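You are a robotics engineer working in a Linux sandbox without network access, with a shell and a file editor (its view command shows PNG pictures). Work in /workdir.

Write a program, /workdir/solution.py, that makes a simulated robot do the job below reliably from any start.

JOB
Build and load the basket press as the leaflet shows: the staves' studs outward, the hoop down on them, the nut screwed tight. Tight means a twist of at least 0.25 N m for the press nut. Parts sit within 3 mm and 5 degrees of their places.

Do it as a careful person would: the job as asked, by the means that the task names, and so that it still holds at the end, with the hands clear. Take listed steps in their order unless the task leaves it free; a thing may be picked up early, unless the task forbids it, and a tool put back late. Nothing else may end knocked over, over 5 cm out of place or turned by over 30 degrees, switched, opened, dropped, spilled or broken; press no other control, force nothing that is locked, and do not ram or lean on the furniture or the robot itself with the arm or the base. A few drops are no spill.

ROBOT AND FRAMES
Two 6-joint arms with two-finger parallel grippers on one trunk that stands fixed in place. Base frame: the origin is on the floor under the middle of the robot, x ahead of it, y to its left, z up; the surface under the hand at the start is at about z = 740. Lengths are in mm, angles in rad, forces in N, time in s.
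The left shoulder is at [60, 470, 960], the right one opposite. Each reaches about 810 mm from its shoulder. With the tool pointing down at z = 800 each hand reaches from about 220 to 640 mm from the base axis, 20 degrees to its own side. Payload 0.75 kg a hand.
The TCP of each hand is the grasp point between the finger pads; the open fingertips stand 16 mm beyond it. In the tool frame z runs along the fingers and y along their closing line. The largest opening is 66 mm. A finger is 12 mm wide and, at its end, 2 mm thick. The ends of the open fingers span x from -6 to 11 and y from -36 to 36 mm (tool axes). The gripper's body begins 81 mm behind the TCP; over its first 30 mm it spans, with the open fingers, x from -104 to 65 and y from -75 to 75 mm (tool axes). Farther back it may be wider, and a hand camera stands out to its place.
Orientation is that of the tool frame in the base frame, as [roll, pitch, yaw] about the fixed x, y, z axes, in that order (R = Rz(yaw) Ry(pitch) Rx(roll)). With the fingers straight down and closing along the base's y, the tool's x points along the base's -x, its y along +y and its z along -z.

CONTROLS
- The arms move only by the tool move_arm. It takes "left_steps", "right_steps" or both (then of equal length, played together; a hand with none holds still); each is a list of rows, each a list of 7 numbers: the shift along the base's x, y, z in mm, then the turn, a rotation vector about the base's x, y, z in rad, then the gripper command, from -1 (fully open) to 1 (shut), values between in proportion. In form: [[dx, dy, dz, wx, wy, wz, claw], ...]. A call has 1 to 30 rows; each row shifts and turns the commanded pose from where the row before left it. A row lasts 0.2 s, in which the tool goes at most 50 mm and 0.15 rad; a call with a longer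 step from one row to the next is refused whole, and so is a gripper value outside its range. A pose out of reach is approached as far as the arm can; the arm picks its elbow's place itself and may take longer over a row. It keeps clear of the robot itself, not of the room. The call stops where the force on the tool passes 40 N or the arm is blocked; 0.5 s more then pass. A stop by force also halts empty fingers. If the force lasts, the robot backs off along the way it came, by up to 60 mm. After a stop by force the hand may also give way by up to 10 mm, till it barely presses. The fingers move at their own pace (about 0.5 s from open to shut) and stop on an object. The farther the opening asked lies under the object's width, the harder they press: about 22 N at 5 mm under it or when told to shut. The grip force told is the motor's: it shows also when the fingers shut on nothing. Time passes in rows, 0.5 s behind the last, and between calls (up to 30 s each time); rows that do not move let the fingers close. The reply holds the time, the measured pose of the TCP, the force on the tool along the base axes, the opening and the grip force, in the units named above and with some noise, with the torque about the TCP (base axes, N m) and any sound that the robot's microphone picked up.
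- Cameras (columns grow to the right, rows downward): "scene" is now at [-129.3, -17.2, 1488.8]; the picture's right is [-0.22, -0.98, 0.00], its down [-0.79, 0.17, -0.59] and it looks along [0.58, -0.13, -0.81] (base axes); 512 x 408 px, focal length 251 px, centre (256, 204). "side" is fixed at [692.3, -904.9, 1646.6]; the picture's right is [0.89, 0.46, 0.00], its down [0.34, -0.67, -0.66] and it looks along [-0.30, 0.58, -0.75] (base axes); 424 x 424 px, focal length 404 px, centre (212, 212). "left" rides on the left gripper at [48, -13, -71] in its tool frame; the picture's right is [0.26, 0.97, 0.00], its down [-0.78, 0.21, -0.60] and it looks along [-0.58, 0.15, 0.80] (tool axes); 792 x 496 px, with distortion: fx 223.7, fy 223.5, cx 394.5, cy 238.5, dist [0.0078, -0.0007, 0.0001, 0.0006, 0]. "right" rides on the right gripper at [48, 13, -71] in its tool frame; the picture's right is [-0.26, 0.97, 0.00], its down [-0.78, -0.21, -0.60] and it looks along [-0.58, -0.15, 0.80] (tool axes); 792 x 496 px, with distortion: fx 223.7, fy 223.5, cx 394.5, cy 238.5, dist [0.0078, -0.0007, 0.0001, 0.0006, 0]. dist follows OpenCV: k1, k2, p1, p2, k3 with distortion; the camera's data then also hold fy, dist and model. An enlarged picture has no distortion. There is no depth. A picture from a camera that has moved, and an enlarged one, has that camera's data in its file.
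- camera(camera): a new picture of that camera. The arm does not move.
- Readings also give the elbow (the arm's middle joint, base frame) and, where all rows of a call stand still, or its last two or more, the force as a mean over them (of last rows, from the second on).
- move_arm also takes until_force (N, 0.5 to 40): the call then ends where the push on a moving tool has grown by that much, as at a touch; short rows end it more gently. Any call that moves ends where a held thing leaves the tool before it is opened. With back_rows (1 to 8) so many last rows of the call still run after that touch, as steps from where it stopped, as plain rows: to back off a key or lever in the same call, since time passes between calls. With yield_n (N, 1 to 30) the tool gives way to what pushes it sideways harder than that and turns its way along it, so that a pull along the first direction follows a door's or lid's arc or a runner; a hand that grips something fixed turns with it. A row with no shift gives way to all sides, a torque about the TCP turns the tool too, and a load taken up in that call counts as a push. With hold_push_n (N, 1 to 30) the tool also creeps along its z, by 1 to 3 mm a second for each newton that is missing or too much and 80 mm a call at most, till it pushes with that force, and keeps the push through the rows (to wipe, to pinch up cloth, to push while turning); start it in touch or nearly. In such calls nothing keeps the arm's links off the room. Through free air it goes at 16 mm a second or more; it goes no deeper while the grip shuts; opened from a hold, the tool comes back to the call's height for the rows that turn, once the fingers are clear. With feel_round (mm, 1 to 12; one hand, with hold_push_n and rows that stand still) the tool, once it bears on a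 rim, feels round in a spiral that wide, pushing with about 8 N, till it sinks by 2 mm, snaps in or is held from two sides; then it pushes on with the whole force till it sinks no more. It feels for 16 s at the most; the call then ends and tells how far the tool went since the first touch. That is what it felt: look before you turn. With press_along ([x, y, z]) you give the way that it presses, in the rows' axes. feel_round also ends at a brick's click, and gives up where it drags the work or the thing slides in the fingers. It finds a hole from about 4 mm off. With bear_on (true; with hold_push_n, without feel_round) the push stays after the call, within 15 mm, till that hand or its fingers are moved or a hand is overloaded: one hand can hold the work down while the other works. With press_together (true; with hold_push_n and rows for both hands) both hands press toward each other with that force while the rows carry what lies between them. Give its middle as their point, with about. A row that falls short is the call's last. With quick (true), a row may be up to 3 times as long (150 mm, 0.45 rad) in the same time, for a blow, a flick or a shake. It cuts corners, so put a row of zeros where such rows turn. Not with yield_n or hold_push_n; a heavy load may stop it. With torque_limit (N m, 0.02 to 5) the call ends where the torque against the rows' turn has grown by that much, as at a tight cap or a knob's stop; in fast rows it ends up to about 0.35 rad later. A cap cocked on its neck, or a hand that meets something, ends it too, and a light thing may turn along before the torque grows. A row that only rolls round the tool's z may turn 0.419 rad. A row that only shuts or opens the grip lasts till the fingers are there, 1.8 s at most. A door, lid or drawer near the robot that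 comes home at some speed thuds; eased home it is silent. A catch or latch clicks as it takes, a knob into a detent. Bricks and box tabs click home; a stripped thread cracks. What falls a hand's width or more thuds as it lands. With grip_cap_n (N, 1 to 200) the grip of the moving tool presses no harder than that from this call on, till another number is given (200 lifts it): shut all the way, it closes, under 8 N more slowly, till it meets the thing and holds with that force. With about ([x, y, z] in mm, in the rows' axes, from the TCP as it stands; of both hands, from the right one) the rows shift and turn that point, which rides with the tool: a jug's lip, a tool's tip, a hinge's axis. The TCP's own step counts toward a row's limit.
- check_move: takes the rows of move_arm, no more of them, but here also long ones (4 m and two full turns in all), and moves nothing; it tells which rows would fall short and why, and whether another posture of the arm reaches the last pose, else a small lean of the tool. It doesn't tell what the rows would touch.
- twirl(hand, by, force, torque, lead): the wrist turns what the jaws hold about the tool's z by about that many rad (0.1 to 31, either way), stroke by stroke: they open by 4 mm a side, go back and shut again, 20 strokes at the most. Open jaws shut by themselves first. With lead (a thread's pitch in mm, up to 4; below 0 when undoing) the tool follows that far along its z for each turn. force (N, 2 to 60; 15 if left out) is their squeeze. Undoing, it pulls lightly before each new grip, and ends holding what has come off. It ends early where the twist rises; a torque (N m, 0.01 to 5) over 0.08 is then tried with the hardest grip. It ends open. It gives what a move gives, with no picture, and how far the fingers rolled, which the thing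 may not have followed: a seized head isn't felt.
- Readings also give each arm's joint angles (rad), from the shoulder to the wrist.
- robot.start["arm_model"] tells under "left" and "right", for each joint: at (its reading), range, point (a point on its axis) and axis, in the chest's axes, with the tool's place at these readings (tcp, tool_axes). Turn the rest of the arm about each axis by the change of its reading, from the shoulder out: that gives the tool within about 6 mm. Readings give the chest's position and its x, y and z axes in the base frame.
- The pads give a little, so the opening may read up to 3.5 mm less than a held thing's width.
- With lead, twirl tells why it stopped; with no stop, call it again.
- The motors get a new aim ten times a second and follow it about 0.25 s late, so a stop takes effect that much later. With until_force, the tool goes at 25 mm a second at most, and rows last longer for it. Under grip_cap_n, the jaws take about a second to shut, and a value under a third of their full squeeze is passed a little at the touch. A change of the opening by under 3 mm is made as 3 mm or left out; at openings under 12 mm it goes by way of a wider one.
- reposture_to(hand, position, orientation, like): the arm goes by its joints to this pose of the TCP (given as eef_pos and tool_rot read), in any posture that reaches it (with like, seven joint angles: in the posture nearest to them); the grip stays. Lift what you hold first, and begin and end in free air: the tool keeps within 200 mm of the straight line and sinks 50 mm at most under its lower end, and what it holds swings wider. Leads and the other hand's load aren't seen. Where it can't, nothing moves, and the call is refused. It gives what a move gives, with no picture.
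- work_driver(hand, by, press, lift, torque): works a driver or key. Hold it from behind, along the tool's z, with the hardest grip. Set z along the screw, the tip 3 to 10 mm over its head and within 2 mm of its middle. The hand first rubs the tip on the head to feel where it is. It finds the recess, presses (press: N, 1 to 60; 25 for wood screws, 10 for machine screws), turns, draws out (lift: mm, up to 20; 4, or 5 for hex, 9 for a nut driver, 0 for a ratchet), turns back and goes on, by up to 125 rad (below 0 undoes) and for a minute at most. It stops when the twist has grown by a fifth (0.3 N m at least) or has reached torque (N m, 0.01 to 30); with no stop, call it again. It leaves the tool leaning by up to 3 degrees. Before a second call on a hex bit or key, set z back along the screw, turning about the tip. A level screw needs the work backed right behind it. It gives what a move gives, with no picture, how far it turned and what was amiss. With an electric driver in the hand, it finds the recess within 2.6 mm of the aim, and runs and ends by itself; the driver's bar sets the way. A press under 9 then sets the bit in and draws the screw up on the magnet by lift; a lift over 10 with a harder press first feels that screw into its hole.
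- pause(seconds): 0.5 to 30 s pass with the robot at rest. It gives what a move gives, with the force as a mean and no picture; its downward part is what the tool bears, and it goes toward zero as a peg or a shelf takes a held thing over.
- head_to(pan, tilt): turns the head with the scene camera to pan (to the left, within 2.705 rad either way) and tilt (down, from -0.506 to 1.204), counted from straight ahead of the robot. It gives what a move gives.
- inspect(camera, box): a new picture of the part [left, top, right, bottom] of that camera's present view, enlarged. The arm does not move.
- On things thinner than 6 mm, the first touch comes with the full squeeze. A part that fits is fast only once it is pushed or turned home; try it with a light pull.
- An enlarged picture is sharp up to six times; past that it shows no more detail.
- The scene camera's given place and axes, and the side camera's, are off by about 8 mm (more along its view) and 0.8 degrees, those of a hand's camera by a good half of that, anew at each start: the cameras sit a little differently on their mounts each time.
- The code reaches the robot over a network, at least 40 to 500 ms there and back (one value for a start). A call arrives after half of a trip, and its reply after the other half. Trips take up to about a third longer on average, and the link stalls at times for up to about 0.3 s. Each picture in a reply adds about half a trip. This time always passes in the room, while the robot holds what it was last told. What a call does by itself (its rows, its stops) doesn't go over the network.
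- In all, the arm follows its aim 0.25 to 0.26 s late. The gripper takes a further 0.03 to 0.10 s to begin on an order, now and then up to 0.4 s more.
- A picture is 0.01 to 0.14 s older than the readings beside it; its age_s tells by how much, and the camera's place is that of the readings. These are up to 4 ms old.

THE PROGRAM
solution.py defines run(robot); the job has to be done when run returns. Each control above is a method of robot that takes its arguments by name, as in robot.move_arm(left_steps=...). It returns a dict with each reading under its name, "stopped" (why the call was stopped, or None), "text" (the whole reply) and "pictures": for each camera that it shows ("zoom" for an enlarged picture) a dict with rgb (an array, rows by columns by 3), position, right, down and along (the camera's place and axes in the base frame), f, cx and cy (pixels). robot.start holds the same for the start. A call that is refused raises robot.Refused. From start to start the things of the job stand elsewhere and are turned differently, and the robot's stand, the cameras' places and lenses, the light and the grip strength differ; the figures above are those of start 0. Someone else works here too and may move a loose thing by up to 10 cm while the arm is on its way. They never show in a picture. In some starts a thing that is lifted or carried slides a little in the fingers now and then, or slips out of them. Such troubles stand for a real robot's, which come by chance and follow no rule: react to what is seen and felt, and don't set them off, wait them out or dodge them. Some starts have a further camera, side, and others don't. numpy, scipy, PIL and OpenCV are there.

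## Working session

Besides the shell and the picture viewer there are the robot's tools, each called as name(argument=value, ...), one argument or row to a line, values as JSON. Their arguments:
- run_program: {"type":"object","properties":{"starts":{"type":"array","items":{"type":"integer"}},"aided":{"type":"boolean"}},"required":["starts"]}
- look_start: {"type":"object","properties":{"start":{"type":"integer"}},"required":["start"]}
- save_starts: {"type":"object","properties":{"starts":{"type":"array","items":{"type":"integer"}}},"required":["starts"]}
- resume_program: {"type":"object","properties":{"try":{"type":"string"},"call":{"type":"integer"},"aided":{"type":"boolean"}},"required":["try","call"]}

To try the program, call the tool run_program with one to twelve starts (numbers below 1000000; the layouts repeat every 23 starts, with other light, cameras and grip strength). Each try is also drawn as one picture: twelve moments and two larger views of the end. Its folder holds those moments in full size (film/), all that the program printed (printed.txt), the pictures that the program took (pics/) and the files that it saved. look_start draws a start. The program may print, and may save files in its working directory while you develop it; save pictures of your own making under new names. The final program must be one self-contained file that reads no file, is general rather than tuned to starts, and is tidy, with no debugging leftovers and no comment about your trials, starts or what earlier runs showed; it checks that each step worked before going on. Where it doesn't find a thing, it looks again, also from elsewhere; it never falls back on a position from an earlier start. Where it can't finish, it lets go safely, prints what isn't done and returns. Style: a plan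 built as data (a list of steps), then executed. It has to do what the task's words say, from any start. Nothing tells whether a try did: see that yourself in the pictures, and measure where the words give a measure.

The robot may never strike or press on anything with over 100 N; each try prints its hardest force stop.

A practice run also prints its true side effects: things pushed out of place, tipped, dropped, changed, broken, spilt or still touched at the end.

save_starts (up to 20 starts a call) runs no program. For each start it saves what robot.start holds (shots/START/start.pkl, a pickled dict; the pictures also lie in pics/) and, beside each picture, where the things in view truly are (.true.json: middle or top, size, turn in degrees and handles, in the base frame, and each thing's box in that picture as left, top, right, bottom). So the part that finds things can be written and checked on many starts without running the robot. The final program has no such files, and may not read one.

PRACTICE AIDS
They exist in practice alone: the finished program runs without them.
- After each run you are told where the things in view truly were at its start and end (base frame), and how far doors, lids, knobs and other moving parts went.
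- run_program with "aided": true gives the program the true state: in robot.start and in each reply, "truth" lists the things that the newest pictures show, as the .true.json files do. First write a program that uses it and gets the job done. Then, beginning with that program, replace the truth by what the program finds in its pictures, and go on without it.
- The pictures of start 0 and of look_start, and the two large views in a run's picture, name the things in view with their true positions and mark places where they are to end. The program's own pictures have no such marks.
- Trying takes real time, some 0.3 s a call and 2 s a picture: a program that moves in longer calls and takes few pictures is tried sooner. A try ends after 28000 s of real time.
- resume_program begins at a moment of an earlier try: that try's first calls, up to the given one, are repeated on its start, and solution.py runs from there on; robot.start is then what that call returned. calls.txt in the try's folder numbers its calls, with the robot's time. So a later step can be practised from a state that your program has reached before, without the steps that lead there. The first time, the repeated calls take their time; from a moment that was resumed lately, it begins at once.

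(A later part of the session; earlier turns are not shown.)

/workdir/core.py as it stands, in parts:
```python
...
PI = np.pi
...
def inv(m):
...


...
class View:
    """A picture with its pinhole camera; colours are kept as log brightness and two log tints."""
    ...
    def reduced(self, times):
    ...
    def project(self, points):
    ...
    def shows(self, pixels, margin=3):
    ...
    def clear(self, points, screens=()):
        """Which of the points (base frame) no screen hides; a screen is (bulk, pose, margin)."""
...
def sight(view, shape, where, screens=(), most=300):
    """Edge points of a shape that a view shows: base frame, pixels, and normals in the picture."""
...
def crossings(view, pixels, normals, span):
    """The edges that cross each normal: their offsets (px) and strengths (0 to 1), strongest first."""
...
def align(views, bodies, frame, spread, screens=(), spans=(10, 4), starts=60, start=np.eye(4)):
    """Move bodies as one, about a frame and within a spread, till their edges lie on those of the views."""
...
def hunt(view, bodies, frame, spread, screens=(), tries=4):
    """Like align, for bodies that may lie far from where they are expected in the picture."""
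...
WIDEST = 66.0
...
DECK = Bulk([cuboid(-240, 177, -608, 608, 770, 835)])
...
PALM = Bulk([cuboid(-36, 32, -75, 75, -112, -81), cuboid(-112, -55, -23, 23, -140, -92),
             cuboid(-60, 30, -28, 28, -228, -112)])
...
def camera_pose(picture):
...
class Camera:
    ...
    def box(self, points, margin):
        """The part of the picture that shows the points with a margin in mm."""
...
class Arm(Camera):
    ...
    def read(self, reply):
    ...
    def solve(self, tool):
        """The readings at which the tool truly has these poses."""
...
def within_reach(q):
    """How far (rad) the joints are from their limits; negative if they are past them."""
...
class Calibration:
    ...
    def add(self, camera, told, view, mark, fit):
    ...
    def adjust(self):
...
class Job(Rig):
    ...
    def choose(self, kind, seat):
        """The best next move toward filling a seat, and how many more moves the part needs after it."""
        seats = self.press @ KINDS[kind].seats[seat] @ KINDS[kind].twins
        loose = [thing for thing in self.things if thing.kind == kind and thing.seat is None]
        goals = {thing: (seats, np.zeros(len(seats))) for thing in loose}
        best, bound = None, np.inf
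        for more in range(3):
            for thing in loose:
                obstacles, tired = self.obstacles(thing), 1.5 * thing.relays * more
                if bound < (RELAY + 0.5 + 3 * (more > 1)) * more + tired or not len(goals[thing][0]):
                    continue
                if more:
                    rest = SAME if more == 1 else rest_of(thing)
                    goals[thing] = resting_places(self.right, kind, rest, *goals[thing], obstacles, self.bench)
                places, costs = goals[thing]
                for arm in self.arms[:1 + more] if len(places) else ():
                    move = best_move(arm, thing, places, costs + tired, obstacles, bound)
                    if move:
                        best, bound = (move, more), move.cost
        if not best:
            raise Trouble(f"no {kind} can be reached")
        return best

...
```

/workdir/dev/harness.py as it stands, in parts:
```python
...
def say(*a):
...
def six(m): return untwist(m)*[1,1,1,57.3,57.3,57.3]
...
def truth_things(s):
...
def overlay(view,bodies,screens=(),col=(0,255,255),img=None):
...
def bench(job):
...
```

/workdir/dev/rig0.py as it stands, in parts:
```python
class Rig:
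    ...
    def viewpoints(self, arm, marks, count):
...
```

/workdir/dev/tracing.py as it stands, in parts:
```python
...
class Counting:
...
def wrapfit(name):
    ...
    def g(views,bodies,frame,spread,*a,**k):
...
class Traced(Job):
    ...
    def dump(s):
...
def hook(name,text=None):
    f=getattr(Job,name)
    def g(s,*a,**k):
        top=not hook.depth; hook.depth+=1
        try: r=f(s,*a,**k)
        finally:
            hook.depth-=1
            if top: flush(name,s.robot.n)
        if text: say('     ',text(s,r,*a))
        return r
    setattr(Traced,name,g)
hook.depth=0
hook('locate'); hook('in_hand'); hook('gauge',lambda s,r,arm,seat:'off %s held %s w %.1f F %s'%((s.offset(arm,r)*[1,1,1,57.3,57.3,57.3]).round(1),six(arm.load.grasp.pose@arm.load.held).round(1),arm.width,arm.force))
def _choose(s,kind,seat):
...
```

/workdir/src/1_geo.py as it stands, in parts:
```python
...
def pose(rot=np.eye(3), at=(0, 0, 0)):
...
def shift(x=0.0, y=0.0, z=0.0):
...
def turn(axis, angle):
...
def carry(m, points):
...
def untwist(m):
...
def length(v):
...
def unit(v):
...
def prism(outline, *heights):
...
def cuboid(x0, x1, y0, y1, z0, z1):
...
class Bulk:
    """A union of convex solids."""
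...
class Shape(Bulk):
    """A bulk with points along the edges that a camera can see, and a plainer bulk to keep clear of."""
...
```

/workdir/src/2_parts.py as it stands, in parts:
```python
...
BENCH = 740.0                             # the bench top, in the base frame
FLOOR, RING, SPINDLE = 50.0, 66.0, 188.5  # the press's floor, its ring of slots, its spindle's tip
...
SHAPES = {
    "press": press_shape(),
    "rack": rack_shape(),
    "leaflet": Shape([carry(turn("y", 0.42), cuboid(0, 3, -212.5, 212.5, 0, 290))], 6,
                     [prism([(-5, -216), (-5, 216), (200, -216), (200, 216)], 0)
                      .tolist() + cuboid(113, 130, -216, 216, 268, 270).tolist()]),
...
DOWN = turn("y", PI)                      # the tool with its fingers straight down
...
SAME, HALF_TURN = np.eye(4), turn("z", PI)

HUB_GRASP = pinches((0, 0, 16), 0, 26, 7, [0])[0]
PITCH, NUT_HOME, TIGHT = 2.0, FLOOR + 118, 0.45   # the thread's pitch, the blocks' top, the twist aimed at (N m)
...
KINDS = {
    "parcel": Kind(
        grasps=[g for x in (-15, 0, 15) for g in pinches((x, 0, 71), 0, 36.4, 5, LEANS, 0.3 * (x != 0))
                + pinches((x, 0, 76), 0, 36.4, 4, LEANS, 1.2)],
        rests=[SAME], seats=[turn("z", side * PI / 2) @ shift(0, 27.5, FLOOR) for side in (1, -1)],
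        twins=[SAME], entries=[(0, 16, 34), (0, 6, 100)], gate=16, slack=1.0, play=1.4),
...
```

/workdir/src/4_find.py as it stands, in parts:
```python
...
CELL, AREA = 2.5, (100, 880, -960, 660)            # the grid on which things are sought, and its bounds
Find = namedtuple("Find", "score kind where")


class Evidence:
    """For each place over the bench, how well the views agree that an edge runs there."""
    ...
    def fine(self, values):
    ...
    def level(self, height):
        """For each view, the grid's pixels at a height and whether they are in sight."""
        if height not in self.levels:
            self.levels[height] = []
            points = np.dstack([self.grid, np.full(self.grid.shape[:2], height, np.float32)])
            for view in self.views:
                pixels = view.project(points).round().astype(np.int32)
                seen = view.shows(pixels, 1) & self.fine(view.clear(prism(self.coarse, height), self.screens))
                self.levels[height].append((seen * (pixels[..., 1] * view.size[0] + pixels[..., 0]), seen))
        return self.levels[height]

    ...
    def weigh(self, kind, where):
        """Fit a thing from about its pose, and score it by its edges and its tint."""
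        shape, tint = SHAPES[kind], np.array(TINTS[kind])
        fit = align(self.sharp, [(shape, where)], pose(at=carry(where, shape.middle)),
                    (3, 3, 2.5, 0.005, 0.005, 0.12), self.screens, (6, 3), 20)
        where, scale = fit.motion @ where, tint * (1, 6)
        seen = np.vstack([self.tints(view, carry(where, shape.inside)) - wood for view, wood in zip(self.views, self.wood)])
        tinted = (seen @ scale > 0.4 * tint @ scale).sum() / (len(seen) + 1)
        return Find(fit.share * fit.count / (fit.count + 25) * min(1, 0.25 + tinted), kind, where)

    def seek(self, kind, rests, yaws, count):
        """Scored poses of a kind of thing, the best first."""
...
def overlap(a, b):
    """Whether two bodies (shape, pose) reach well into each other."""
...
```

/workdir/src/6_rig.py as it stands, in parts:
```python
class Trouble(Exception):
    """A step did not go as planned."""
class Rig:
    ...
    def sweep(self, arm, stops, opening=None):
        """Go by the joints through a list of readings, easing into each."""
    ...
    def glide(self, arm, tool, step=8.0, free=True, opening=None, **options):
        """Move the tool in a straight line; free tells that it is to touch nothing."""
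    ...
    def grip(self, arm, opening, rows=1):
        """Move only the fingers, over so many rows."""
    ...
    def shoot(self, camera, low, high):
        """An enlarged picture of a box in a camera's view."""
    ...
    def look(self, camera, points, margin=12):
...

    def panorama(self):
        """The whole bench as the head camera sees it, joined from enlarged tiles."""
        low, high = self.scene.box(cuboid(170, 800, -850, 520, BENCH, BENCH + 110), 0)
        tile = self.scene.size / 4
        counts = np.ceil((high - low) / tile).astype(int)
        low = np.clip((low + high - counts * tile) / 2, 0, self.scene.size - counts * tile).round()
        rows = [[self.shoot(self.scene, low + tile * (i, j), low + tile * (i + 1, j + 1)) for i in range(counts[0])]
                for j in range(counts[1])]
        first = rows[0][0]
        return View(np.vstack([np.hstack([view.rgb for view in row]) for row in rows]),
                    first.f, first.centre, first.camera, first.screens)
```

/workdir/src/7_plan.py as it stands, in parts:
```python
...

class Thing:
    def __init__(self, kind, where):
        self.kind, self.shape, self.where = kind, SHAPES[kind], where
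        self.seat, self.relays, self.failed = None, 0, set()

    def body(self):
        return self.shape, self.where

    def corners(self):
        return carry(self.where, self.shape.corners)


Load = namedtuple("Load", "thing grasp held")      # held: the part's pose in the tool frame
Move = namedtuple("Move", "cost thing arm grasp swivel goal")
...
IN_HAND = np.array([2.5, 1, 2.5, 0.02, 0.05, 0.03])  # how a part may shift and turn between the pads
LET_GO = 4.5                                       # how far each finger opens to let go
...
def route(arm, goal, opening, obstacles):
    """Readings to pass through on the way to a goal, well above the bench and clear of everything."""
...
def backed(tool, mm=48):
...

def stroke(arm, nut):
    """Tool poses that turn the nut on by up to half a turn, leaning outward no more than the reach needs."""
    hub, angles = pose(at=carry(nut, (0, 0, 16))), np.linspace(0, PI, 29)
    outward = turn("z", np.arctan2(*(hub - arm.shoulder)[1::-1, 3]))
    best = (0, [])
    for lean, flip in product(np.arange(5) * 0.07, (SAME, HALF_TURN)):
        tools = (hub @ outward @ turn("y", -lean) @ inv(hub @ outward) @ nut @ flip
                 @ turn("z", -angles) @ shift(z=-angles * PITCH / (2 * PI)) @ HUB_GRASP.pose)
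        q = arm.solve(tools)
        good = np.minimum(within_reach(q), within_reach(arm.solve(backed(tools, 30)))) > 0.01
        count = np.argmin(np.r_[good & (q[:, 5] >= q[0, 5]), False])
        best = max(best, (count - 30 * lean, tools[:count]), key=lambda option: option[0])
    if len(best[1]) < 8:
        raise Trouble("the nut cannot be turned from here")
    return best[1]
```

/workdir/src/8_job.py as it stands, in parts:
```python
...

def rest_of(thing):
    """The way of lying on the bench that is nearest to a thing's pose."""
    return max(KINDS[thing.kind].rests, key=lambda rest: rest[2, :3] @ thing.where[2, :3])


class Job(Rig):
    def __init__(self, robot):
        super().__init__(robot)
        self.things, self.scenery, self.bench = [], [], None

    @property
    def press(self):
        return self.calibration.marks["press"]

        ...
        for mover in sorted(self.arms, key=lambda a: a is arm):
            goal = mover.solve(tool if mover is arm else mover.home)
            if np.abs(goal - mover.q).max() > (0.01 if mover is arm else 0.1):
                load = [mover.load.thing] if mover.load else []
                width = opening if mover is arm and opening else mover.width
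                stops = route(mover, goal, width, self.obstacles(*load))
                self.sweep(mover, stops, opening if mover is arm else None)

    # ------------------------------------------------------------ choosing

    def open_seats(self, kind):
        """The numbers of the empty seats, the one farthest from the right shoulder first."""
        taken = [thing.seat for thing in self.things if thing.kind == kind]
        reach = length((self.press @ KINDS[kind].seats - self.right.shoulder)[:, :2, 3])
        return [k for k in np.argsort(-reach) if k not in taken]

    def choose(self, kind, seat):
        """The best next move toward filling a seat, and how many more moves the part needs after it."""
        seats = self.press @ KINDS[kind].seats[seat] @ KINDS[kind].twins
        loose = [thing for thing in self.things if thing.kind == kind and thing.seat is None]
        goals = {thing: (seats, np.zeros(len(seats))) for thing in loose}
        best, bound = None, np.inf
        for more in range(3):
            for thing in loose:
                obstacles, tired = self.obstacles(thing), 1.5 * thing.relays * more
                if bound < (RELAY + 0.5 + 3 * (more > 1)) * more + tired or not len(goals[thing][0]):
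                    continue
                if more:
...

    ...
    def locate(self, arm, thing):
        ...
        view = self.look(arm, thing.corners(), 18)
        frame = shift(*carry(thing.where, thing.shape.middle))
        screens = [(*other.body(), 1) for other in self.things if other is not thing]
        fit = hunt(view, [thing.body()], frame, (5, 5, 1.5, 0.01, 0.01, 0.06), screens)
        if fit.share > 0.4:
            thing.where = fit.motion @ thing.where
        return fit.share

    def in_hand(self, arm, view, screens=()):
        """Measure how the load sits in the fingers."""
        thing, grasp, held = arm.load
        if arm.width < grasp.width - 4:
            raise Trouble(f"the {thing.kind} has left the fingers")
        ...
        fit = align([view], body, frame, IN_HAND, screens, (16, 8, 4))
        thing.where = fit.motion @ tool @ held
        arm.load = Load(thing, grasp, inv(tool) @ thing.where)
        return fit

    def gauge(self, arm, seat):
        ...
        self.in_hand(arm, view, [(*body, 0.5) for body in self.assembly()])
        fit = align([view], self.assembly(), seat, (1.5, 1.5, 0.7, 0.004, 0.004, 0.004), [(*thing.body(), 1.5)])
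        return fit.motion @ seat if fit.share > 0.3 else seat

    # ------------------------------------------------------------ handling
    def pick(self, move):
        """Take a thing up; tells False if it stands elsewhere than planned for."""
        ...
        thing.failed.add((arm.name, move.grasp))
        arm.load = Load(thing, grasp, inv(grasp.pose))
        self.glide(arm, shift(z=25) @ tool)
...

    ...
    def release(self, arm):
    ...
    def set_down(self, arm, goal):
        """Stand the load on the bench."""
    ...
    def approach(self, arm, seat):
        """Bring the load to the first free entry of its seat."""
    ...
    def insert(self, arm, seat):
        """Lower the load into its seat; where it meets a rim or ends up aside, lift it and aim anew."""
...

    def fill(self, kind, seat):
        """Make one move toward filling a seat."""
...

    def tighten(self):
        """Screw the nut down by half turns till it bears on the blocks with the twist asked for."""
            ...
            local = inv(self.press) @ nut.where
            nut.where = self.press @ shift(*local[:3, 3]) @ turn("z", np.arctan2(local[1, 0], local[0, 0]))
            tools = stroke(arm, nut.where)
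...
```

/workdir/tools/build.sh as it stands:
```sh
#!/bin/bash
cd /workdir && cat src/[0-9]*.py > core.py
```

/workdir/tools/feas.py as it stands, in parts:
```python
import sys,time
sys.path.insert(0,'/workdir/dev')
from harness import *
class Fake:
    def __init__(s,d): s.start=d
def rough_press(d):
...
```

```bash
cd /workdir; python3 - <<'E'
p='src/4_find.py'; s=open(p).read()
s=s.rstrip('\n')+'''


def facing(views, where, screens, doubt=0):
    """A stave's pose, turned round if the views show its stud elsewhere by more than some doubt."""
    def evidence(flipped):
        total = 0
        for view in views:
            _, pixels, normals = sight(view, STUD, flipped, [(SLAB, flipped, -0.15), *screens])
            if len(pixels):
                offset, strength = crossings(view, pixels, normals, 3)
                total += ((strength * np.exp(-0.5 * (offset / 1.3) ** 2)).max(1) - 0.3).sum()
        return total

    poses = where @ STAVE_FLIPS[:2 if where[2, 2] > 0.9 else 4]
    return poses[np.argmax([evidence(flipped) + doubt * (k == 0) for k, flipped in enumerate(poses)])]


def inventory(views, known, wanted):
    """Loose things in the views beside the known bodies; wanted is a list of their kinds."""
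    found, missing = [], list(wanted)
    for least, rests in ((0.55, 1), (0.5, 9), (0.38, 9)):
        evidence = Evidence(views, known + [(SHAPES[find.kind], find.where) for find in found])
        finds = [find for kind in set(missing)
                 for find in evidence.seek(kind, KINDS[kind].rests[:rests], YAWS, missing.count(kind) + 4)]
        for find in sorted(finds, key=lambda find: -find.score):
            bodies = known + [(SHAPES[other.kind], other.where) for other in found]
            if (find.score > least and find.kind in missing
                    and not any(overlap((SHAPES[find.kind], find.where), body) for body in bodies)):
                found.append(find)
                missing.remove(find.kind)
        if not missing:
            break
    things = [Thing(find.kind, find.where) for find in found]
    for thing in things:
        screens = [(*other.body(), 1.5) for other in things if other is not thing]
        screens += [(shape.bulk, where, 2) for shape, where in known]
        for _ in range(1 + (thing.kind == "stave")):
            thing.where = align(views, [thing.body()], thing.frame(), LYING, screens, (4, 3), 20).motion @ thing.where
            if thing.kind == "stave":
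                thing.where = facing(views, thing.where, screens)
    return things, missing


'''
s=s.replace('''Find = namedtuple("Find", "score kind where")
''','''YAWS = np.arange(36) * PI / 18
LYING = (3, 3, 2.5, 0.005, 0.005, 0.12)            # how far from a place on the grid a thing may lie
Find = namedtuple("Find", "score kind where")


class Thing:
    def __init__(self, kind, where):
        self.kind, self.shape, self.where = kind, SHAPES[kind], where
        self.seat, self.moves, self.failed = None, 0, set()

    def body(self):
        return self.shape, self.where

    def corners(self):
        return carry(self.where, self.shape.corners)

    def frame(self):
        return pose(at=carry(self.where, self.shape.middle))
''')
s=s.replace('''pose(at=carry(where, shape.middle)),
                    (3, 3, 2.5, 0.005, 0.005, 0.12), self.screens, (6, 3), 20)''','''pose(at=carry(where, shape.middle)), LYING, self.screens, (6, 3), 20)''')
s=s.replace('''            for view in self.views:
                pixels = view.project(points).round().astype(np.int32)
                seen = view.shows(pixels, 1) & self.fine(view.clear(prism(self.coarse, height), self.screens))
''','''            for view in self.views:
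                pixels = view.project(points).round().astype(np.int32)
                seen = view.shows(pixels, 1) & self.fine(view.clear(prism(self.coarse, height), self.screens))
''')
open(p,'w').write(s)
p='src/7_plan.py'; s=open(p).read()
i=s.index('class Thing:'); j=s.index('Load = namedtuple')
s=s[:i]+s[j:]
s=s.replace('''Load = namedtuple("Load", "thing grasp held")      # held: the part's pose in the tool frame''','''Load = namedtuple("Load", "thing grasp held origin")  # held: the part's pose in the tool frame''')
s=s.replace('''def stroke(arm, nut):''','''def viewpoints(arm, target, taken, count):
    """Readings, unlike each other and those taken before, at which the hand camera looks down at a target."""
    rng, chosen = np.random.default_rng(2), []
    spin, lean, roll, distance = rng.uniform((-PI, 0, -PI, 260), (PI, 0.8, PI, 430), (3000, 4)).T
    tools = turn("z", spin) @ turn("y", lean) @ turn("z", roll) @ DOWN
    lens = tools @ arm.lens()
    gaze = lens[:, :3, :3] @ unit(np.array([0, -0.62, 1]))
    tools[:, :3, 3] = target - gaze * distance[:, None] - lens[:, :3, 3]
    q, hand = arm.solve(tools), carry(tools, np.vstack([PALM.corners, (0, 0, 16), (65, 0, -70)]))
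    q = q[(within_reach(q) > 0.1) & (gaze[:, 2] < -0.6) & (hand[..., 1] * arm.side > -330).all(1)
          & ((hand[..., 2] > BENCH + SPINDLE + 50) & (hand[..., 0] > 130) & (hand[..., 0] < 600)).all(1)]
    while len(q) and len(chosen) < count:
        chosen.append(q[np.argmax(length((q[:, None] - [*taken, *chosen]) * (3, 2, 2, 1.5, 1.5, 0.6)).min(1))])
    return sorted(chosen, key=lambda stop: stop[5])


def stroke(arm, nut):''')
open(p,'w').write(s)
p='src/2_parts.py'; s=open(p).read()
s=s.replace('''HUB_GRASP =''','''STUD, SLAB = Shape(SHAPES["stave"].solids[1:], 1.5), Bulk(SHAPES["stave"].solids[:1])
STAVE_FLIPS = np.array([end @ side for end in (SAME, shift(z=104) @ DOWN) for side in (SAME, HALF_TURN)])

HUB_GRASP =''')
open(p,'w').write(s)
p='src/6_rig.py'; s=open(p).read()
i=s.index('    def panorama(self):')
s=s[:i]+'''    def mosaic(self, camera, low, zoom, columns, rows):
        """A view that is joined from enlarged tiles."""
        tile = camera.size / zoom
        tiles = [[self.shoot(camera, low + tile * (i, j), low + tile * (i + 1, j + 1)) for i in range(columns)]
                 for j in range(rows)]
        first = tiles[0][0]
        return View(np.vstack([np.hstack([view.rgb for view in row]) for row in tiles]),
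                    first.f, first.centre, first.camera, first.screens)

    def panorama(self, height):
        """The whole bench, up to a height over it, as the head camera sees it."""
        low, high = self.scene.box(cuboid(170, 800, -850, 520, BENCH, BENCH + height), 0)
        tile = self.scene.size / 4
        counts = np.ceil((high - low) / tile).astype(int)
        low = np.clip((low + high - counts * tile) / 2, 0, self.scene.size - counts * tile).round()
        return self.mosaic(self.scene, low, 4, *counts)


'''
open(p,'w').write(s)

s=open('src/8_job.py').read()
i=s.index('class Job(Rig):'); j=s.index('    # ------------------------------------------------------------ choosing')
survey='''# ---------------------------------------------------------------- what stands where

STOCK = [kind for kind in KINDS for _ in KINDS[kind].seats]
FIXTURES = {"press": np.arange(0, 2 * PI, 0.06), "rack": np.arange(0, PI, 0.04), "leaflet": np.arange(-0.6, 0.6, 0.025)}
UNSEEN = Bulk([cuboid(170, 900, -900, 600, BENCH, BENCH + SPINDLE)])  # where things may stand before they are found
SIGHTINGS = [("right", "press", 7), ("right", "rack", 3), ("left", "press", 4), ("left", "rack", 5)]
OUTLOOKS = [("right", 320, -600, 0), ("right", 500, -330, PI), ("right", 340, -130, PI),
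            ("left", 300, 330, 0), ("left", 500, 290, PI), ("left", 400, 150, PI)]


def levelled(where):
    """A pose without its tilt."""
    return shift(*where[:3, 3]) @ turn("z", np.arctan2(where[1, 0], where[0, 0]))


class Survey(Rig):
    """The robot with its knowledge of the bench."""

    def __init__(self, robot):
        super().__init__(robot)
        self.things, self.scenery, self.bench = [], [], None

    @property
    def press(self):
        return self.calibration.marks["press"]

    def fixtures(self):
        return [(SHAPES[name], where) for name, where in self.calibration.marks.items()] + self.scenery

    def obstacles(self, *without):
        bodies = [thing.body() for thing in self.things if thing not in without] + self.fixtures()
        return [(shape.bulk, where) for shape, where in bodies] + [(DECK, SAME)] + [(UNSEEN, SAME)] * (not self.bench)

    def assembly(self, *without):
        """The press with the parts that are in it."""
        return [(SHAPES["press"], self.press)] + [thing.body() for thing in self.things
                                                  if thing.seat is not None and thing not in without]

    def travel(self, arm, tool, opening=None):
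        """Take an arm to a pose through free air, with the other one out of its way."""
        for mover in sorted(self.arms, key=lambda a: a is arm):
            goal = mover.solve(tool if mover is arm else mover.home)
            if np.abs(goal - mover.q).max() > (0.01 if mover is arm else 0.1):
                load = [mover.load.thing] if mover.load else []
                width = opening if mover is arm and opening else mover.width
                stops = route(mover, goal, width, self.obstacles(*load))
                self.sweep(mover, stops, opening if mover is arm else None)

    def park(self):
        self.travel(self.right, self.right.home)

    def find_fixtures(self):
        """Find press, rack and leaflet with the head camera, which is turned for a second and third look."""
        self.park()
        for pan in (None, 0.15, -0.3):
            if pan:
                self.robot.head_to(pan=pan, tilt=0.9)
                self.scene.told = camera_pose(self.robot.camera(camera="scene")["pictures"]["scene"])
            evidence = Evidence([self.panorama(280)], [])
            finds = {name: evidence.seek(name, [SAME], yaws, 8)[0] for name, yaws in FIXTURES.items()}
            if min(find.score for find in finds.values()) > 0.35:
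                places = {name: levelled(shift(z=BENCH - find.where[2, 3]) @ find.where) for name, find in finds.items()}
                self.scenery = [(SHAPES["leaflet"], places.pop("leaflet"))]
                self.calibration.marks = places
                return
        raise Trouble("press, rack and leaflet are not all in sight")

    def sighting(self, camera, mark, spread):
        """Add a look at the press or the rack to the calibration; tells if it was found."""
        shape, where = SHAPES[mark], self.calibration.marks[mark]
        view = self.look(camera, carry(where, shape.corners), 1.6 * spread)
        fit = hunt(view, [(shape, where)], where, (spread,) * 3 + (spread / 300,) * 3)
        found = fit.share > 0.4 and fit.count > 100
        if found:
            self.calibration.add(camera, camera.told, view, mark, fit)
            self.calibration.adjust()
        return found

    def calibrate(self):
        """Learn where the cameras and hands truly are, from many sides of the press and the rack."""
        for mark in self.calibration.marks:
            self.sighting(self.scene, mark, 8)
        taken = {arm: [arm.q] for arm in self.arms}
        for name, mark, count in SIGHTINGS:
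            arm = getattr(self, name)
            target = carry(self.calibration.marks[mark], SHAPES[mark].middle * 0.7)
            for q in viewpoints(arm, target, taken[arm], count):
                self.travel(arm, arm.tool(q))
                if self.sighting(arm, mark, 18 if len(taken[arm]) < 4 else 8):
                    taken[arm].append(q)
        if min(len(stops) for stops in taken.values()) < 6 or np.median(np.abs(self.calibration.residual)) > 1.5:
            raise Trouble("the cameras do not agree on where the press is")

    def overviews(self, heading):
        """Wide views from high over the bench with both hand cameras, turned by a heading."""
        views = []
        for name, x, y, yaw in OUTLOOKS:
            arm = getattr(self, name)
            tool = shift(x, y, BENCH + 360) @ turn("z", yaw + heading + 0.27 * arm.side) @ DOWN
            if within_reach(arm.solve(tool)) > 0:
                self.travel(arm, tool, WIDEST)
                views.append(self.mosaic(arm, np.zeros(2), 2, 2, 1))
        return views

    def take_stock(self):
        """Find all the parts that are not in the press; while some are missing, look from other sides."""
        seated = [thing for thing in self.things if thing.seat is not None]
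        wanted = list(STOCK)
        for thing in seated:
            wanted.remove(thing.kind)
        self.park()
        views = [self.panorama(110)]
        for heading in (0, PI / 2, -PI / 2):
            views += self.overviews(heading)
            loose, missing = inventory(views, self.fixtures() + [thing.body() for thing in seated], wanted)
            if not missing:
                break
        self.things = seated + loose
        if not self.bench:
            corners = [carry(where, shape.corners) for shape, where in self.fixtures()[:2] + [t.body() for t in loose]]
            self.bench = Bulk([prism(np.vstack(corners)[:, :2], BENCH - 100, BENCH + 100)])


'''
open('src/8_survey.py','w').write(survey)
s=s[:i]+'class Job(Survey):\n    """The steps of building the press."""\n\n'+s[j:]
s=s.replace('thing.relays','thing.moves')
s=s.replace('''        frame = shift(*carry(thing.where, thing.shape.middle))
        screens = [(*other.body(), 1) for other in self.things if other is not thing]
        fit = hunt(view, [thing.body()], frame, (5, 5, 1.5, 0.01, 0.01, 0.06), screens)
        if fit.share > 0.4:
            thing.where = fit.motion @ thing.where
        return fit.share
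''','''        screens = [(*other.body(), 1) for other in self.things if other is not thing] + [(*self.fixtures()[0], 1)]
        fit = hunt(view, [thing.body()], thing.frame(), (5, 5, 1.5, 0.01, 0.01, 0.06), screens)
        if fit.share > 0.4:
            thing.where = fit.motion @ thing.where
            if thing.kind == "stave":
                thing.where = facing([view.reduced(2)], thing.where, screens, 15)
        return fit.share
''')
s=s.replace('''        thing, grasp, held = arm.load
        if arm.width''','''        thing, grasp, held, _ = arm.load
        if arm.width''')
s=s.replace('''        thing.where = fit.motion @ tool @ held
        arm.load = Load(thing, grasp, inv(tool) @ thing.where)
        return fit
''','''        if fit.share < 0.45:
            fit = max(fit, hunt(view, body, frame, 3 * IN_HAND, screens), key=lambda option: option.share)
        thing.where = fit.motion @ tool @ held
        arm.load = arm.load._replace(held=inv(tool) @ thing.where)
''')
s=s.replace('''Load(thing, grasp, inv(grasp.pose))''','''Load(thing, grasp, inv(grasp.pose), tool @ inv(grasp.pose))''')
s=s.replace('''        thing, grasp, held = arm.load
        thing.where, arm.load''','''        thing, grasp, held, _ = arm.load
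        thing.where, arm.load''')
s=s.replace('''        thing.where, thing.moves = goal, thing.moves + 1
''','''        thing.where = goal
''')
i=s.index('    def fill(self, kind, seat):'); j=s.index('    def tighten(self):')
s=s[:i]+'''    def confirm(self, arm, thing, seat):
        """Look at a part that was let go in its seat; tells whether it sits there."""
        view = self.look(arm, thing.corners(), 22)
        goal = self.seen_seat(view, thing, seat)
        fit = align([view], [(thing.shape, goal)], goal @ shift(*thing.shape.middle), SEATED,
                    [(*body, 0.5) for body in self.assembly()], (16, 8, 4))
        if fit.share < 0.3:
            raise Trouble(f"the {thing.kind} is not seen in its place")
        miss = inv(goal) @ fit.motion @ goal
        sits = (length((carry(miss, thing.shape.middle) - thing.shape.middle)[:2]) < 2.2 and miss[2, 3] < 3
                and length(untwist(miss)[3:]) < 0.06)
        thing.where = seat @ (levelled(shift(z=-miss[2, 3]) @ miss) if sits else miss)
        return sits

    def fill(self, kind):
        """Bring parts of a kind to all their seats, by way of the bench where one grasp will not do."""
        for _ in range(10 * len(KINDS[kind].seats)):
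            seats = self.open_seats(kind)
            if not seats:
                return
            move, more = self.choose(kind, seats[0])
            if self.pick(move):
                if more:
                    self.set_down(move.arm, move.goal)
                else:
                    self.approach(move.arm, move.goal)
                    self.insert(move.arm, move.goal)
                    self.release(move.arm)
                    move.thing.seat = seats[0] if self.confirm(move.arm, move.thing, move.goal) else None
                move.thing.moves += 1
                move.thing.failed.clear()
        raise Trouble(f"a {kind} does not get to its place")

'''+s[j:]
s=s.replace('''        fit = align([view], self.assembly(), seat, (1.5, 1.5, 0.7, 0.004, 0.004, 0.004), [(*thing.body(), 1.5)])
        return fit.motion @ seat if fit.share > 0.3 else seat
''','''        return self.seen_seat(view, thing, seat)

    def seen_seat(self, view, thing, seat):
        """A seat as it lies in a view of the press, with a thing before it."""
        fit = align([view], self.assembly(), seat, (1.5, 1.5, 0.7, 0.004, 0.004, 0.004), [(*thing.body(), 1.5)])
        return fit.motion @ seat if fit.share > 0.3 else seat
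''')
s=s.replace('''nut.where = self.press @ shift(*local[:3, 3]) @ turn("z", np.arctan2(local[1, 0], local[0, 0]))''','''nut.where = self.press @ levelled(local)''')
s=s.replace('''def rest_of(thing):''','''SEATED = (2, 2, 1, 0.015, 0.015, 0.04)             # how a part that was let go may stand from its seat


def rest_of(thing):''')
s=s.rstrip('\n')+'''

    # ------------------------------------------------------------ after trouble

    def let_go(self):
        """Put back what a hand still holds, open it and draw it back."""
        for arm in self.arms:
            if arm.load and arm.width > arm.load.grasp.width - 4:
                self.glide(arm, shift(z=35) @ arm.tool(), step=5, free=False)
                self.set_down(arm, arm.load.origin)
            elif arm.tool()[2, 3] < BENCH + SPINDLE + 30:
                arm.load = None
                self.grip(arm, max(arm.opening, arm.width + 2 * LET_GO))
                self.glide(arm, backed(arm.tool(), 35), step=5)
            arm.load = None

    def attempt(self, action, arguments):
        """Carry out a step; after trouble, free the hands, look anew and try again. Tells if it is done."""
        for tries in range(TRIES):
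            try:
                if tries:
                    self.let_go()
                    if self.bench:
                        self.take_stock()
                getattr(self, action)(*arguments)
                return True
            except (Trouble, self.robot.Refused) as trouble:
                print(f"Trouble: {trouble}")
        return False

    def withdraw(self):
        for action in (self.let_go, self.let_go, self.park):
            try:
                action()
            except (Trouble, self.robot.Refused) as trouble:
                print(f"Trouble: {trouble}")


TRIES = 6
PLAN = [
    ("find the press", "find_fixtures"),
    ("calibrate the cameras and arms", "calibrate"),
    ("find the parts", "take_stock"),
    ("load the parcels", "fill", "parcel"),
    ("stand the staves in their slots, studs outward", "fill", "stave"),
    ("lower the hoop onto the studs", "fill", "hoop"),
    ("lay in the half boards", "fill", "board"),
    ("lay on the blocks", "fill", "block"),
    ("set the nut on the spindle", "fill", "nut"),
    ("screw the nut tight", "tighten"),
]


def run(robot, job=None):
    job = job or Job(robot)
    for number, (_, action, *arguments) in enumerate(PLAN):
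        if not job.attempt(action, arguments):
            print("Not done:", "; ".join(step[0] for step in PLAN[number:]))
            break
    else:
        print("The press is built and the nut is tight.")
    job.withdraw()
'''
import os; os.remove('src/8_job.py'); open('src/9_job.py','w').write(s)
E
tools/build.sh; python3 -c "import core"; sed -n 1,40p src/9_job.py | head -5; grep -n "relays" -r src tools dev/*.py
```

```text
# ---------------------------------------------------------------- the job

SEATED = (2, 2, 1, 0.015, 0.015, 0.04)             # how a part that was let go may stand from its seat


tools/feas.py:36:                m.thing.relays+=1
```

```bash
cd /workdir; df -h . | tail -1; sed -i 's/relays/moves/' tools/feas.py; python3 - <<'E'
p='src/9_job.py'; s=open(p).read()
s=s.replace('''        goals = {thing: (seats''','''        loose = [thing for thing in loose if overlap(thing.body(), (thing.shape, seats[0]))] or loose
        goals = {thing: (seats''')
open(p,'w').write(s)
p='dev/tracing.py'; s=open(p).read()
s=s.replace("hook('locate'); hook('in_hand');","hook('locate'); hook('in_hand'); hook('sighting'); hook('confirm',lambda s,r,arm,thing,seat:'sits %s %s'%(r,six(inv(seat)@thing.where).round(1)));")
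s=s.replace("f=getattr(Job,name)\n    def g(s,*a,**k):\n        top=not hook","f=getattr(Job,name)\n    def g(s,*a,**k):\n        top=not hook")
s+='''
def start_no():
    return int(os.getcwd().split('start')[-1])
def pack(v): return dict(png=cv2.imencode('.png',v.rgb)[1],f=v.f,centre=v.centre,camera=v.camera,screens=v.screens)
def unpack(d): return View(cv2.imdecode(d['png'],1),d['f'],d['centre'],d['camera'],d['screens'])
def names(bodies): return [(next(k for k,v in SHAPES.items() if v is s),w) for s,w in bodies]
_inv=core.inventory; NINV=[0]
def inv2(views,known,wanted):
    NINV[0]+=1; t0=time.time()
    pickle.dump(dict(views=[pack(v) for v in views],known=names(known),wanted=wanted),open('stock%d.pkl'%NINV[0],'wb'))
    wrapfit.quiet=True; things,missing=_inv(views,known,wanted); wrapfit.quiet=False
    cv2.imwrite('stock%d.jpg'%NINV[0],overlay(views[0],known+[t.body() for t in things]))
    T=truth_things(start_no()%23); o=[]
    for t in things:
        u=min(T,key=lambda u:length(u.frame()[:3,3]-t.frame()[:3,3])); e=six(inv(u.where)@t.where); sym=t.kind in('hoop','block','nut')
        if u.kind!=t.kind or length(e[:3])>12 or min(abs(e[5]),abs(abs(e[5])-180) if sym else 999)>5: o.append('%s%s~%s%s'%(t.kind,t.where[:3,3].round(),u.kind,e.round()))
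    say('STOCK',NINV[0],len(views),'views missing',missing,'odd',*o,'%.0fs'%(time.time()-t0))
    return things,missing
core.inventory=inv2
def _find(s):
    wrapfit.quiet=True; pan=Job.panorama
    def p2(self,h):
        v=pan(self,h); pickle.dump(pack(v),open('pan.pkl','wb')); return v
    Traced.panorama=p2
    try: Job.find_fixtures(s)
    finally: wrapfit.quiet=False; del Traced.panorama
    say('FIX',[(n,six(w)[[0,1,5]].round()) for n,w in names(s.fixtures())])
Traced.find_fixtures=_find
def _cal(s):
    try: Job.calibrate(s)
    finally: say('CAL',len(s.calibration.sightings),'median %.2f'%np.median(np.abs(s.calibration.residual)),'max',np.abs(s.calibration.residual).max(1).round(1),six(s.press)[[0,1,5]])
Traced.calibrate=_cal
def _attempt(s,action,arguments):
    if s.resumed and action in('find_fixtures','calibrate','take_stock') and (s.bench or action=='find_fixtures' or (action=='calibrate' and len(s.calibration.sightings)>10)): return True
    say('##',s.robot.n,action,*arguments,'t=%.0f'%s.robot.time); s.dump()
    return Job.attempt(s,action,arguments)
Traced.attempt=_attempt
def _print(*a):
    say('PRINT',*a)
    if sys.exc_info()[0]: say('    at',' < '.join(f.name for f in traceback.extract_tb(sys.exc_info()[2])[::-1] if 'core' in f.filename))
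    print(*[str(x)[:90] for x in a])
core.print=_print
def _let_go(s):
    s.dump(); Job.let_go(s)
Traced.let_go=_let_go
def main(robot):
    t0=time.time(); job=Traced(robot)
    try: core.run(robot,job)
    except Exception: say(traceback.format_exc()); raise
    say('END',job.robot.n,'calls t=%.0f real %.0f'%(job.robot.time,time.time()-t0))
'''
open(p,'w').write(s)
open('solution.py','w').write('''import sys
sys.path.insert(0,'/workdir/dev')
from tracing import main
def run(robot): main(robot)
''')
E
tools/build.sh; cd /tmp && python3 -c "
import sys; sys.path.insert(0,'/workdir/dev'); import tracing"
```

```text
/dev/vda        252G  2.1G   80G   3% /
```

run_program(
  starts=[23,24,28],
)

```text
start 23: the program ran to its end; ended at 1030 s after 398 calls; force stops 0; side effects: none; picture: runs/017_start23/film.png
truly, at the start (base frame, mm): oak stave middle [308.0, 195.0, 792.0], turned -113.0 degrees; oak stave middle [306.0, 292.0, 792.0], turned 86.0 degrees; oak stave middle [524.0, -269.0, 792.0], turned 156.0 degrees; oak stave middle [520.0, -189.0, 792.0], turned 50.0 degrees; oak stave middle [243.0, 203.0, 792.0], turned -15.0 degrees; oak stave middle [534.0, 56.0, 792.0], turned 10.0 degrees; oak stave middle [232.0, -226.0, 792.0], turned -169.0 degrees; oak stave middle [468.0, -326.0, 792.0], turned 54.0 degrees; iron hoop middle [488.0, -524.0, 748.0], turned -27.0 degrees; pomace parcel middle [456.0, -104.0, 780.0], turned 126.0 degrees; half board middle [280.0, -364.0, 753.0], turned -55.0 degrees; press block middle [271.0, -708.0, 753.0], turned 79.0 degrees; pomace parcel middle [312.0, 92.0, 780.0], turned -75.0 degrees; half board middle [259.0, -561.0, 753.0], turned -21.0 degrees; press block middle [420.0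, -699.0, 753.0], turned -32.0 degrees; press nut middle [236.0, -14.0, 756.0], turned 87.0 degrees
truly, at the end (base frame, mm): oak stave middle [308.0, 195.0, 792.0], turned -113.0 degrees; oak stave middle [306.0, 292.0, 792.0], turned 86.0 degrees; oak stave middle [524.0, -269.0, 792.0], turned 156.0 degrees; oak stave middle [520.0, -189.0, 792.0], turned 50.0 degrees; oak stave middle [243.0, 203.0, 792.0], turned -15.0 degrees; oak stave middle [534.0, 56.0, 792.0], turned 10.0 degrees; oak stave middle [232.0, -226.0, 792.0], turned -169.0 degrees; oak stave middle [468.0, -326.0, 792.0], turned 54.0 degrees; iron hoop middle [488.0, -524.0, 748.0], turned -27.0 degrees; pomace parcel middle [456.0, -104.0, 780.0], turned 126.0 degrees; half board middle [280.0, -364.0, 753.0], turned -55.0 degrees; press block middle [271.0, -708.0, 753.0], turned 79.0 degrees; pomace parcel middle [312.0, 92.0, 780.0], turned -75.0 degrees; half board middle [259.0, -561.0, 753.0], turned -21.0 degrees; press block middle [420.0, -699.0, 753.0], turned -32.0 degrees; press nut middle [236.0, -14.0, 756.0], turned 87.0 degrees
Trouble: a parcel is not where it was
Trouble: a parcel is not where it was
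Trouble: a parcel is not where it was
Trouble: a parcel is not where it was
Trouble: a parcel is not where it was
Trouble: a parcel is not where it was
Not done: load the parcels; stand the staves in their slots, studs outward; lower the hoop onto the

start 24: the program ran to its end; ended at 1518 s after 893 calls; force stops 0; side effects: none; picture: runs/017_start24/film.png
truly, at the start (base frame, mm): oak stave middle [272.0, 119.0, 792.0], turned 15.0 degrees; oak stave middle [280.0, -139.0, 792.0], turned 132.0 degrees; oak stave middle [336.0, 59.0, 792.0], turned 136.0 degrees; oak stave middle [387.0, -309.0, 792.0], turned 169.0 degrees; oak stave middle [214.0, 123.0, 792.0], turned 169.0 degrees; oak stave middle [564.0, 208.0, 792.0], turned -133.0 degrees; oak stave middle [523.0, -47.0, 792.0], turned -25.0 degrees; oak stave middle [535.0, 47.0, 792.0], turned -98.0 degrees; iron hoop middle [438.0, -444.0, 748.0], turned 104.0 degrees; pomace parcel middle [435.0, -88.0, 780.0], turned -174.0 degrees; half board middle [235.0, -314.0, 753.0], turned -169.0 degrees; press block middle [260.0, -492.0, 753.0], turned -64.0 degrees; pomace parcel middle [290.0, 269.0, 780.0], turned -14.0 degrees; half board middle [493.0, -655.0, 753.0], turned -133.0 degrees; press block middle [242.0, -711.0, 753.0], turned -17.0 degrees; press nut middle [235.0, -53.0, 756.0], turned 75.0 degrees
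truly, at the end (base frame, mm): oak stave middle [422.0, -242.0, 842.0], turned 45.0 degrees; oak stave middle [440.0, -200.0, 842.0], turned 90.0 degrees; oak stave middle [380.0, -141.0, 842.0], turned 180.0 degrees; oak stave middle [422.0, -158.0, 842.0], turned 135.0 degrees; oak stave middle [338.0, -242.0, 842.0], turned -45.0 degrees; oak stave middle [338.0, -158.0, 842.0], turned -135.0 degrees; oak stave middle [380.0, -259.0, 842.0], turned 0.0 degrees; oak stave middle [321.0, -200.0, 842.0], turned -90.0 degrees; iron hoop middle [438.0, -444.0, 748.0], turned 104.0 degrees; pomace parcel middle [408.0, -200.0, 830.0], turned -89.0 degrees; half board middle [235.0, -314.0, 753.0], turned -169.0 degrees; press block middle [260.0, -492.0, 753.0], turned -64.0 degrees; pomace parcel middle [352.0, -200.0, 830.0], turned 90.0 degrees; half board middle [493.0, -655.0, 753.0], turned -133.0 degrees; press block middle [242.0, -711.0, 753.0], turned -17.0 degrees; press nut middle [235.0, -53.0, 756.0], turned 75.0 degrees
Trouble: the hoop has left the fingers
Trouble: the hoop has left the fingers
Trouble: the hoop has left the fingers
Trouble: the hoop has left the fingers
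Trouble: the hoop has left the fingers
Trouble: the hoop has left the fingers
Not done: lower the hoop onto the studs; lay in the half boards; lay on the blocks; set the nut on t

start 28: the program ran to its end; ended at 1310 s after 637 calls; force stops 0; side effects: none; picture: runs/017_start28/film.png
truly, at the start (base frame, mm): oak stave middle [517.0, 59.0, 792.0], turned -14.0 degrees; oak stave middle [641.0, 70.0, 792.0], turned -61.0 degrees; oak stave middle [364.0, 219.0, 792.0], turned 129.0 degrees; oak stave middle [432.0, 77.0, 792.0], turned 24.0 degrees; oak stave middle [641.0, 156.0, 792.0], turned 97.0 degrees; oak stave middle [457.0, 426.0, 792.0], turned 97.0 degrees; oak stave middle [633.0, 255.0, 792.0], turned -66.0 degrees; oak stave middle [311.0, 55.0, 792.0], turned -108.0 degrees; iron hoop middle [534.0, -230.0, 748.0], turned 71.0 degrees; pomace parcel middle [268.0, -99.0, 780.0], turned 99.0 degrees; half board middle [286.0, -231.0, 753.0], turned -34.0 degrees; press block middle [357.0, -571.0, 753.0], turned 177.0 degrees; pomace parcel middle [283.0, 246.0, 780.0], turned -61.0 degrees; half board middle [381.0, -396.0, 753.0], turned 103.0 degrees; press block middle [604.0, -442.0, 753.0], turned 108.0 degrees; press nut middle [292.0, 133.0, 756.0], turned -70.0 degrees
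truly, at the end (base frame, mm): oak stave middle [517.0, 59.0, 792.0], turned -14.0 degrees; oak stave middle [641.0, 70.0, 792.0], turned -61.0 degrees; oak stave middle [364.0, 219.0, 792.0], turned 129.0 degrees; oak stave middle [259.0, -119.0, 792.0], turned 151.0 degrees; oak stave middle [641.0, 156.0, 792.0], turned 97.0 degrees; oak stave middle [229.0, -39.0, 746.0], turned -90.0 degrees; oak stave middle [633.0, 255.0, 792.0], turned -66.0 degrees; oak stave middle [260.0, 71.0, 746.0], turned 167.0 degrees; iron hoop middle [534.0, -230.0, 748.0], turned 71.0 degrees; pomace parcel middle [456.0, -52.0, 830.0], turned -88.0 degrees; half board middle [286.0, -231.0, 753.0], turned -34.0 degrees; press block middle [357.0, -571.0, 753.0], turned 177.0 degrees; pomace parcel middle [402.0, -51.0, 830.0], turned 89.0 degrees; half board middle [381.0, -396.0, 753.0], turned 103.0 degrees; press block middle [604.0, -442.0, 753.0], turned 108.0 degrees; press nut middle [292.0, 133.0, 756.0], turned -70.0 degrees
Trouble: the right arm finds no free way
Trouble: the right arm finds no free way
Trouble: the stave has left the fingers
Trouble: the stave does not go into its place
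Trouble: the stave does not stand where it was set down
Trouble: the right arm finds no free way
Not done: stand the staves in their slots, studs outward; lower the hoop onto the studs; lay in the
```

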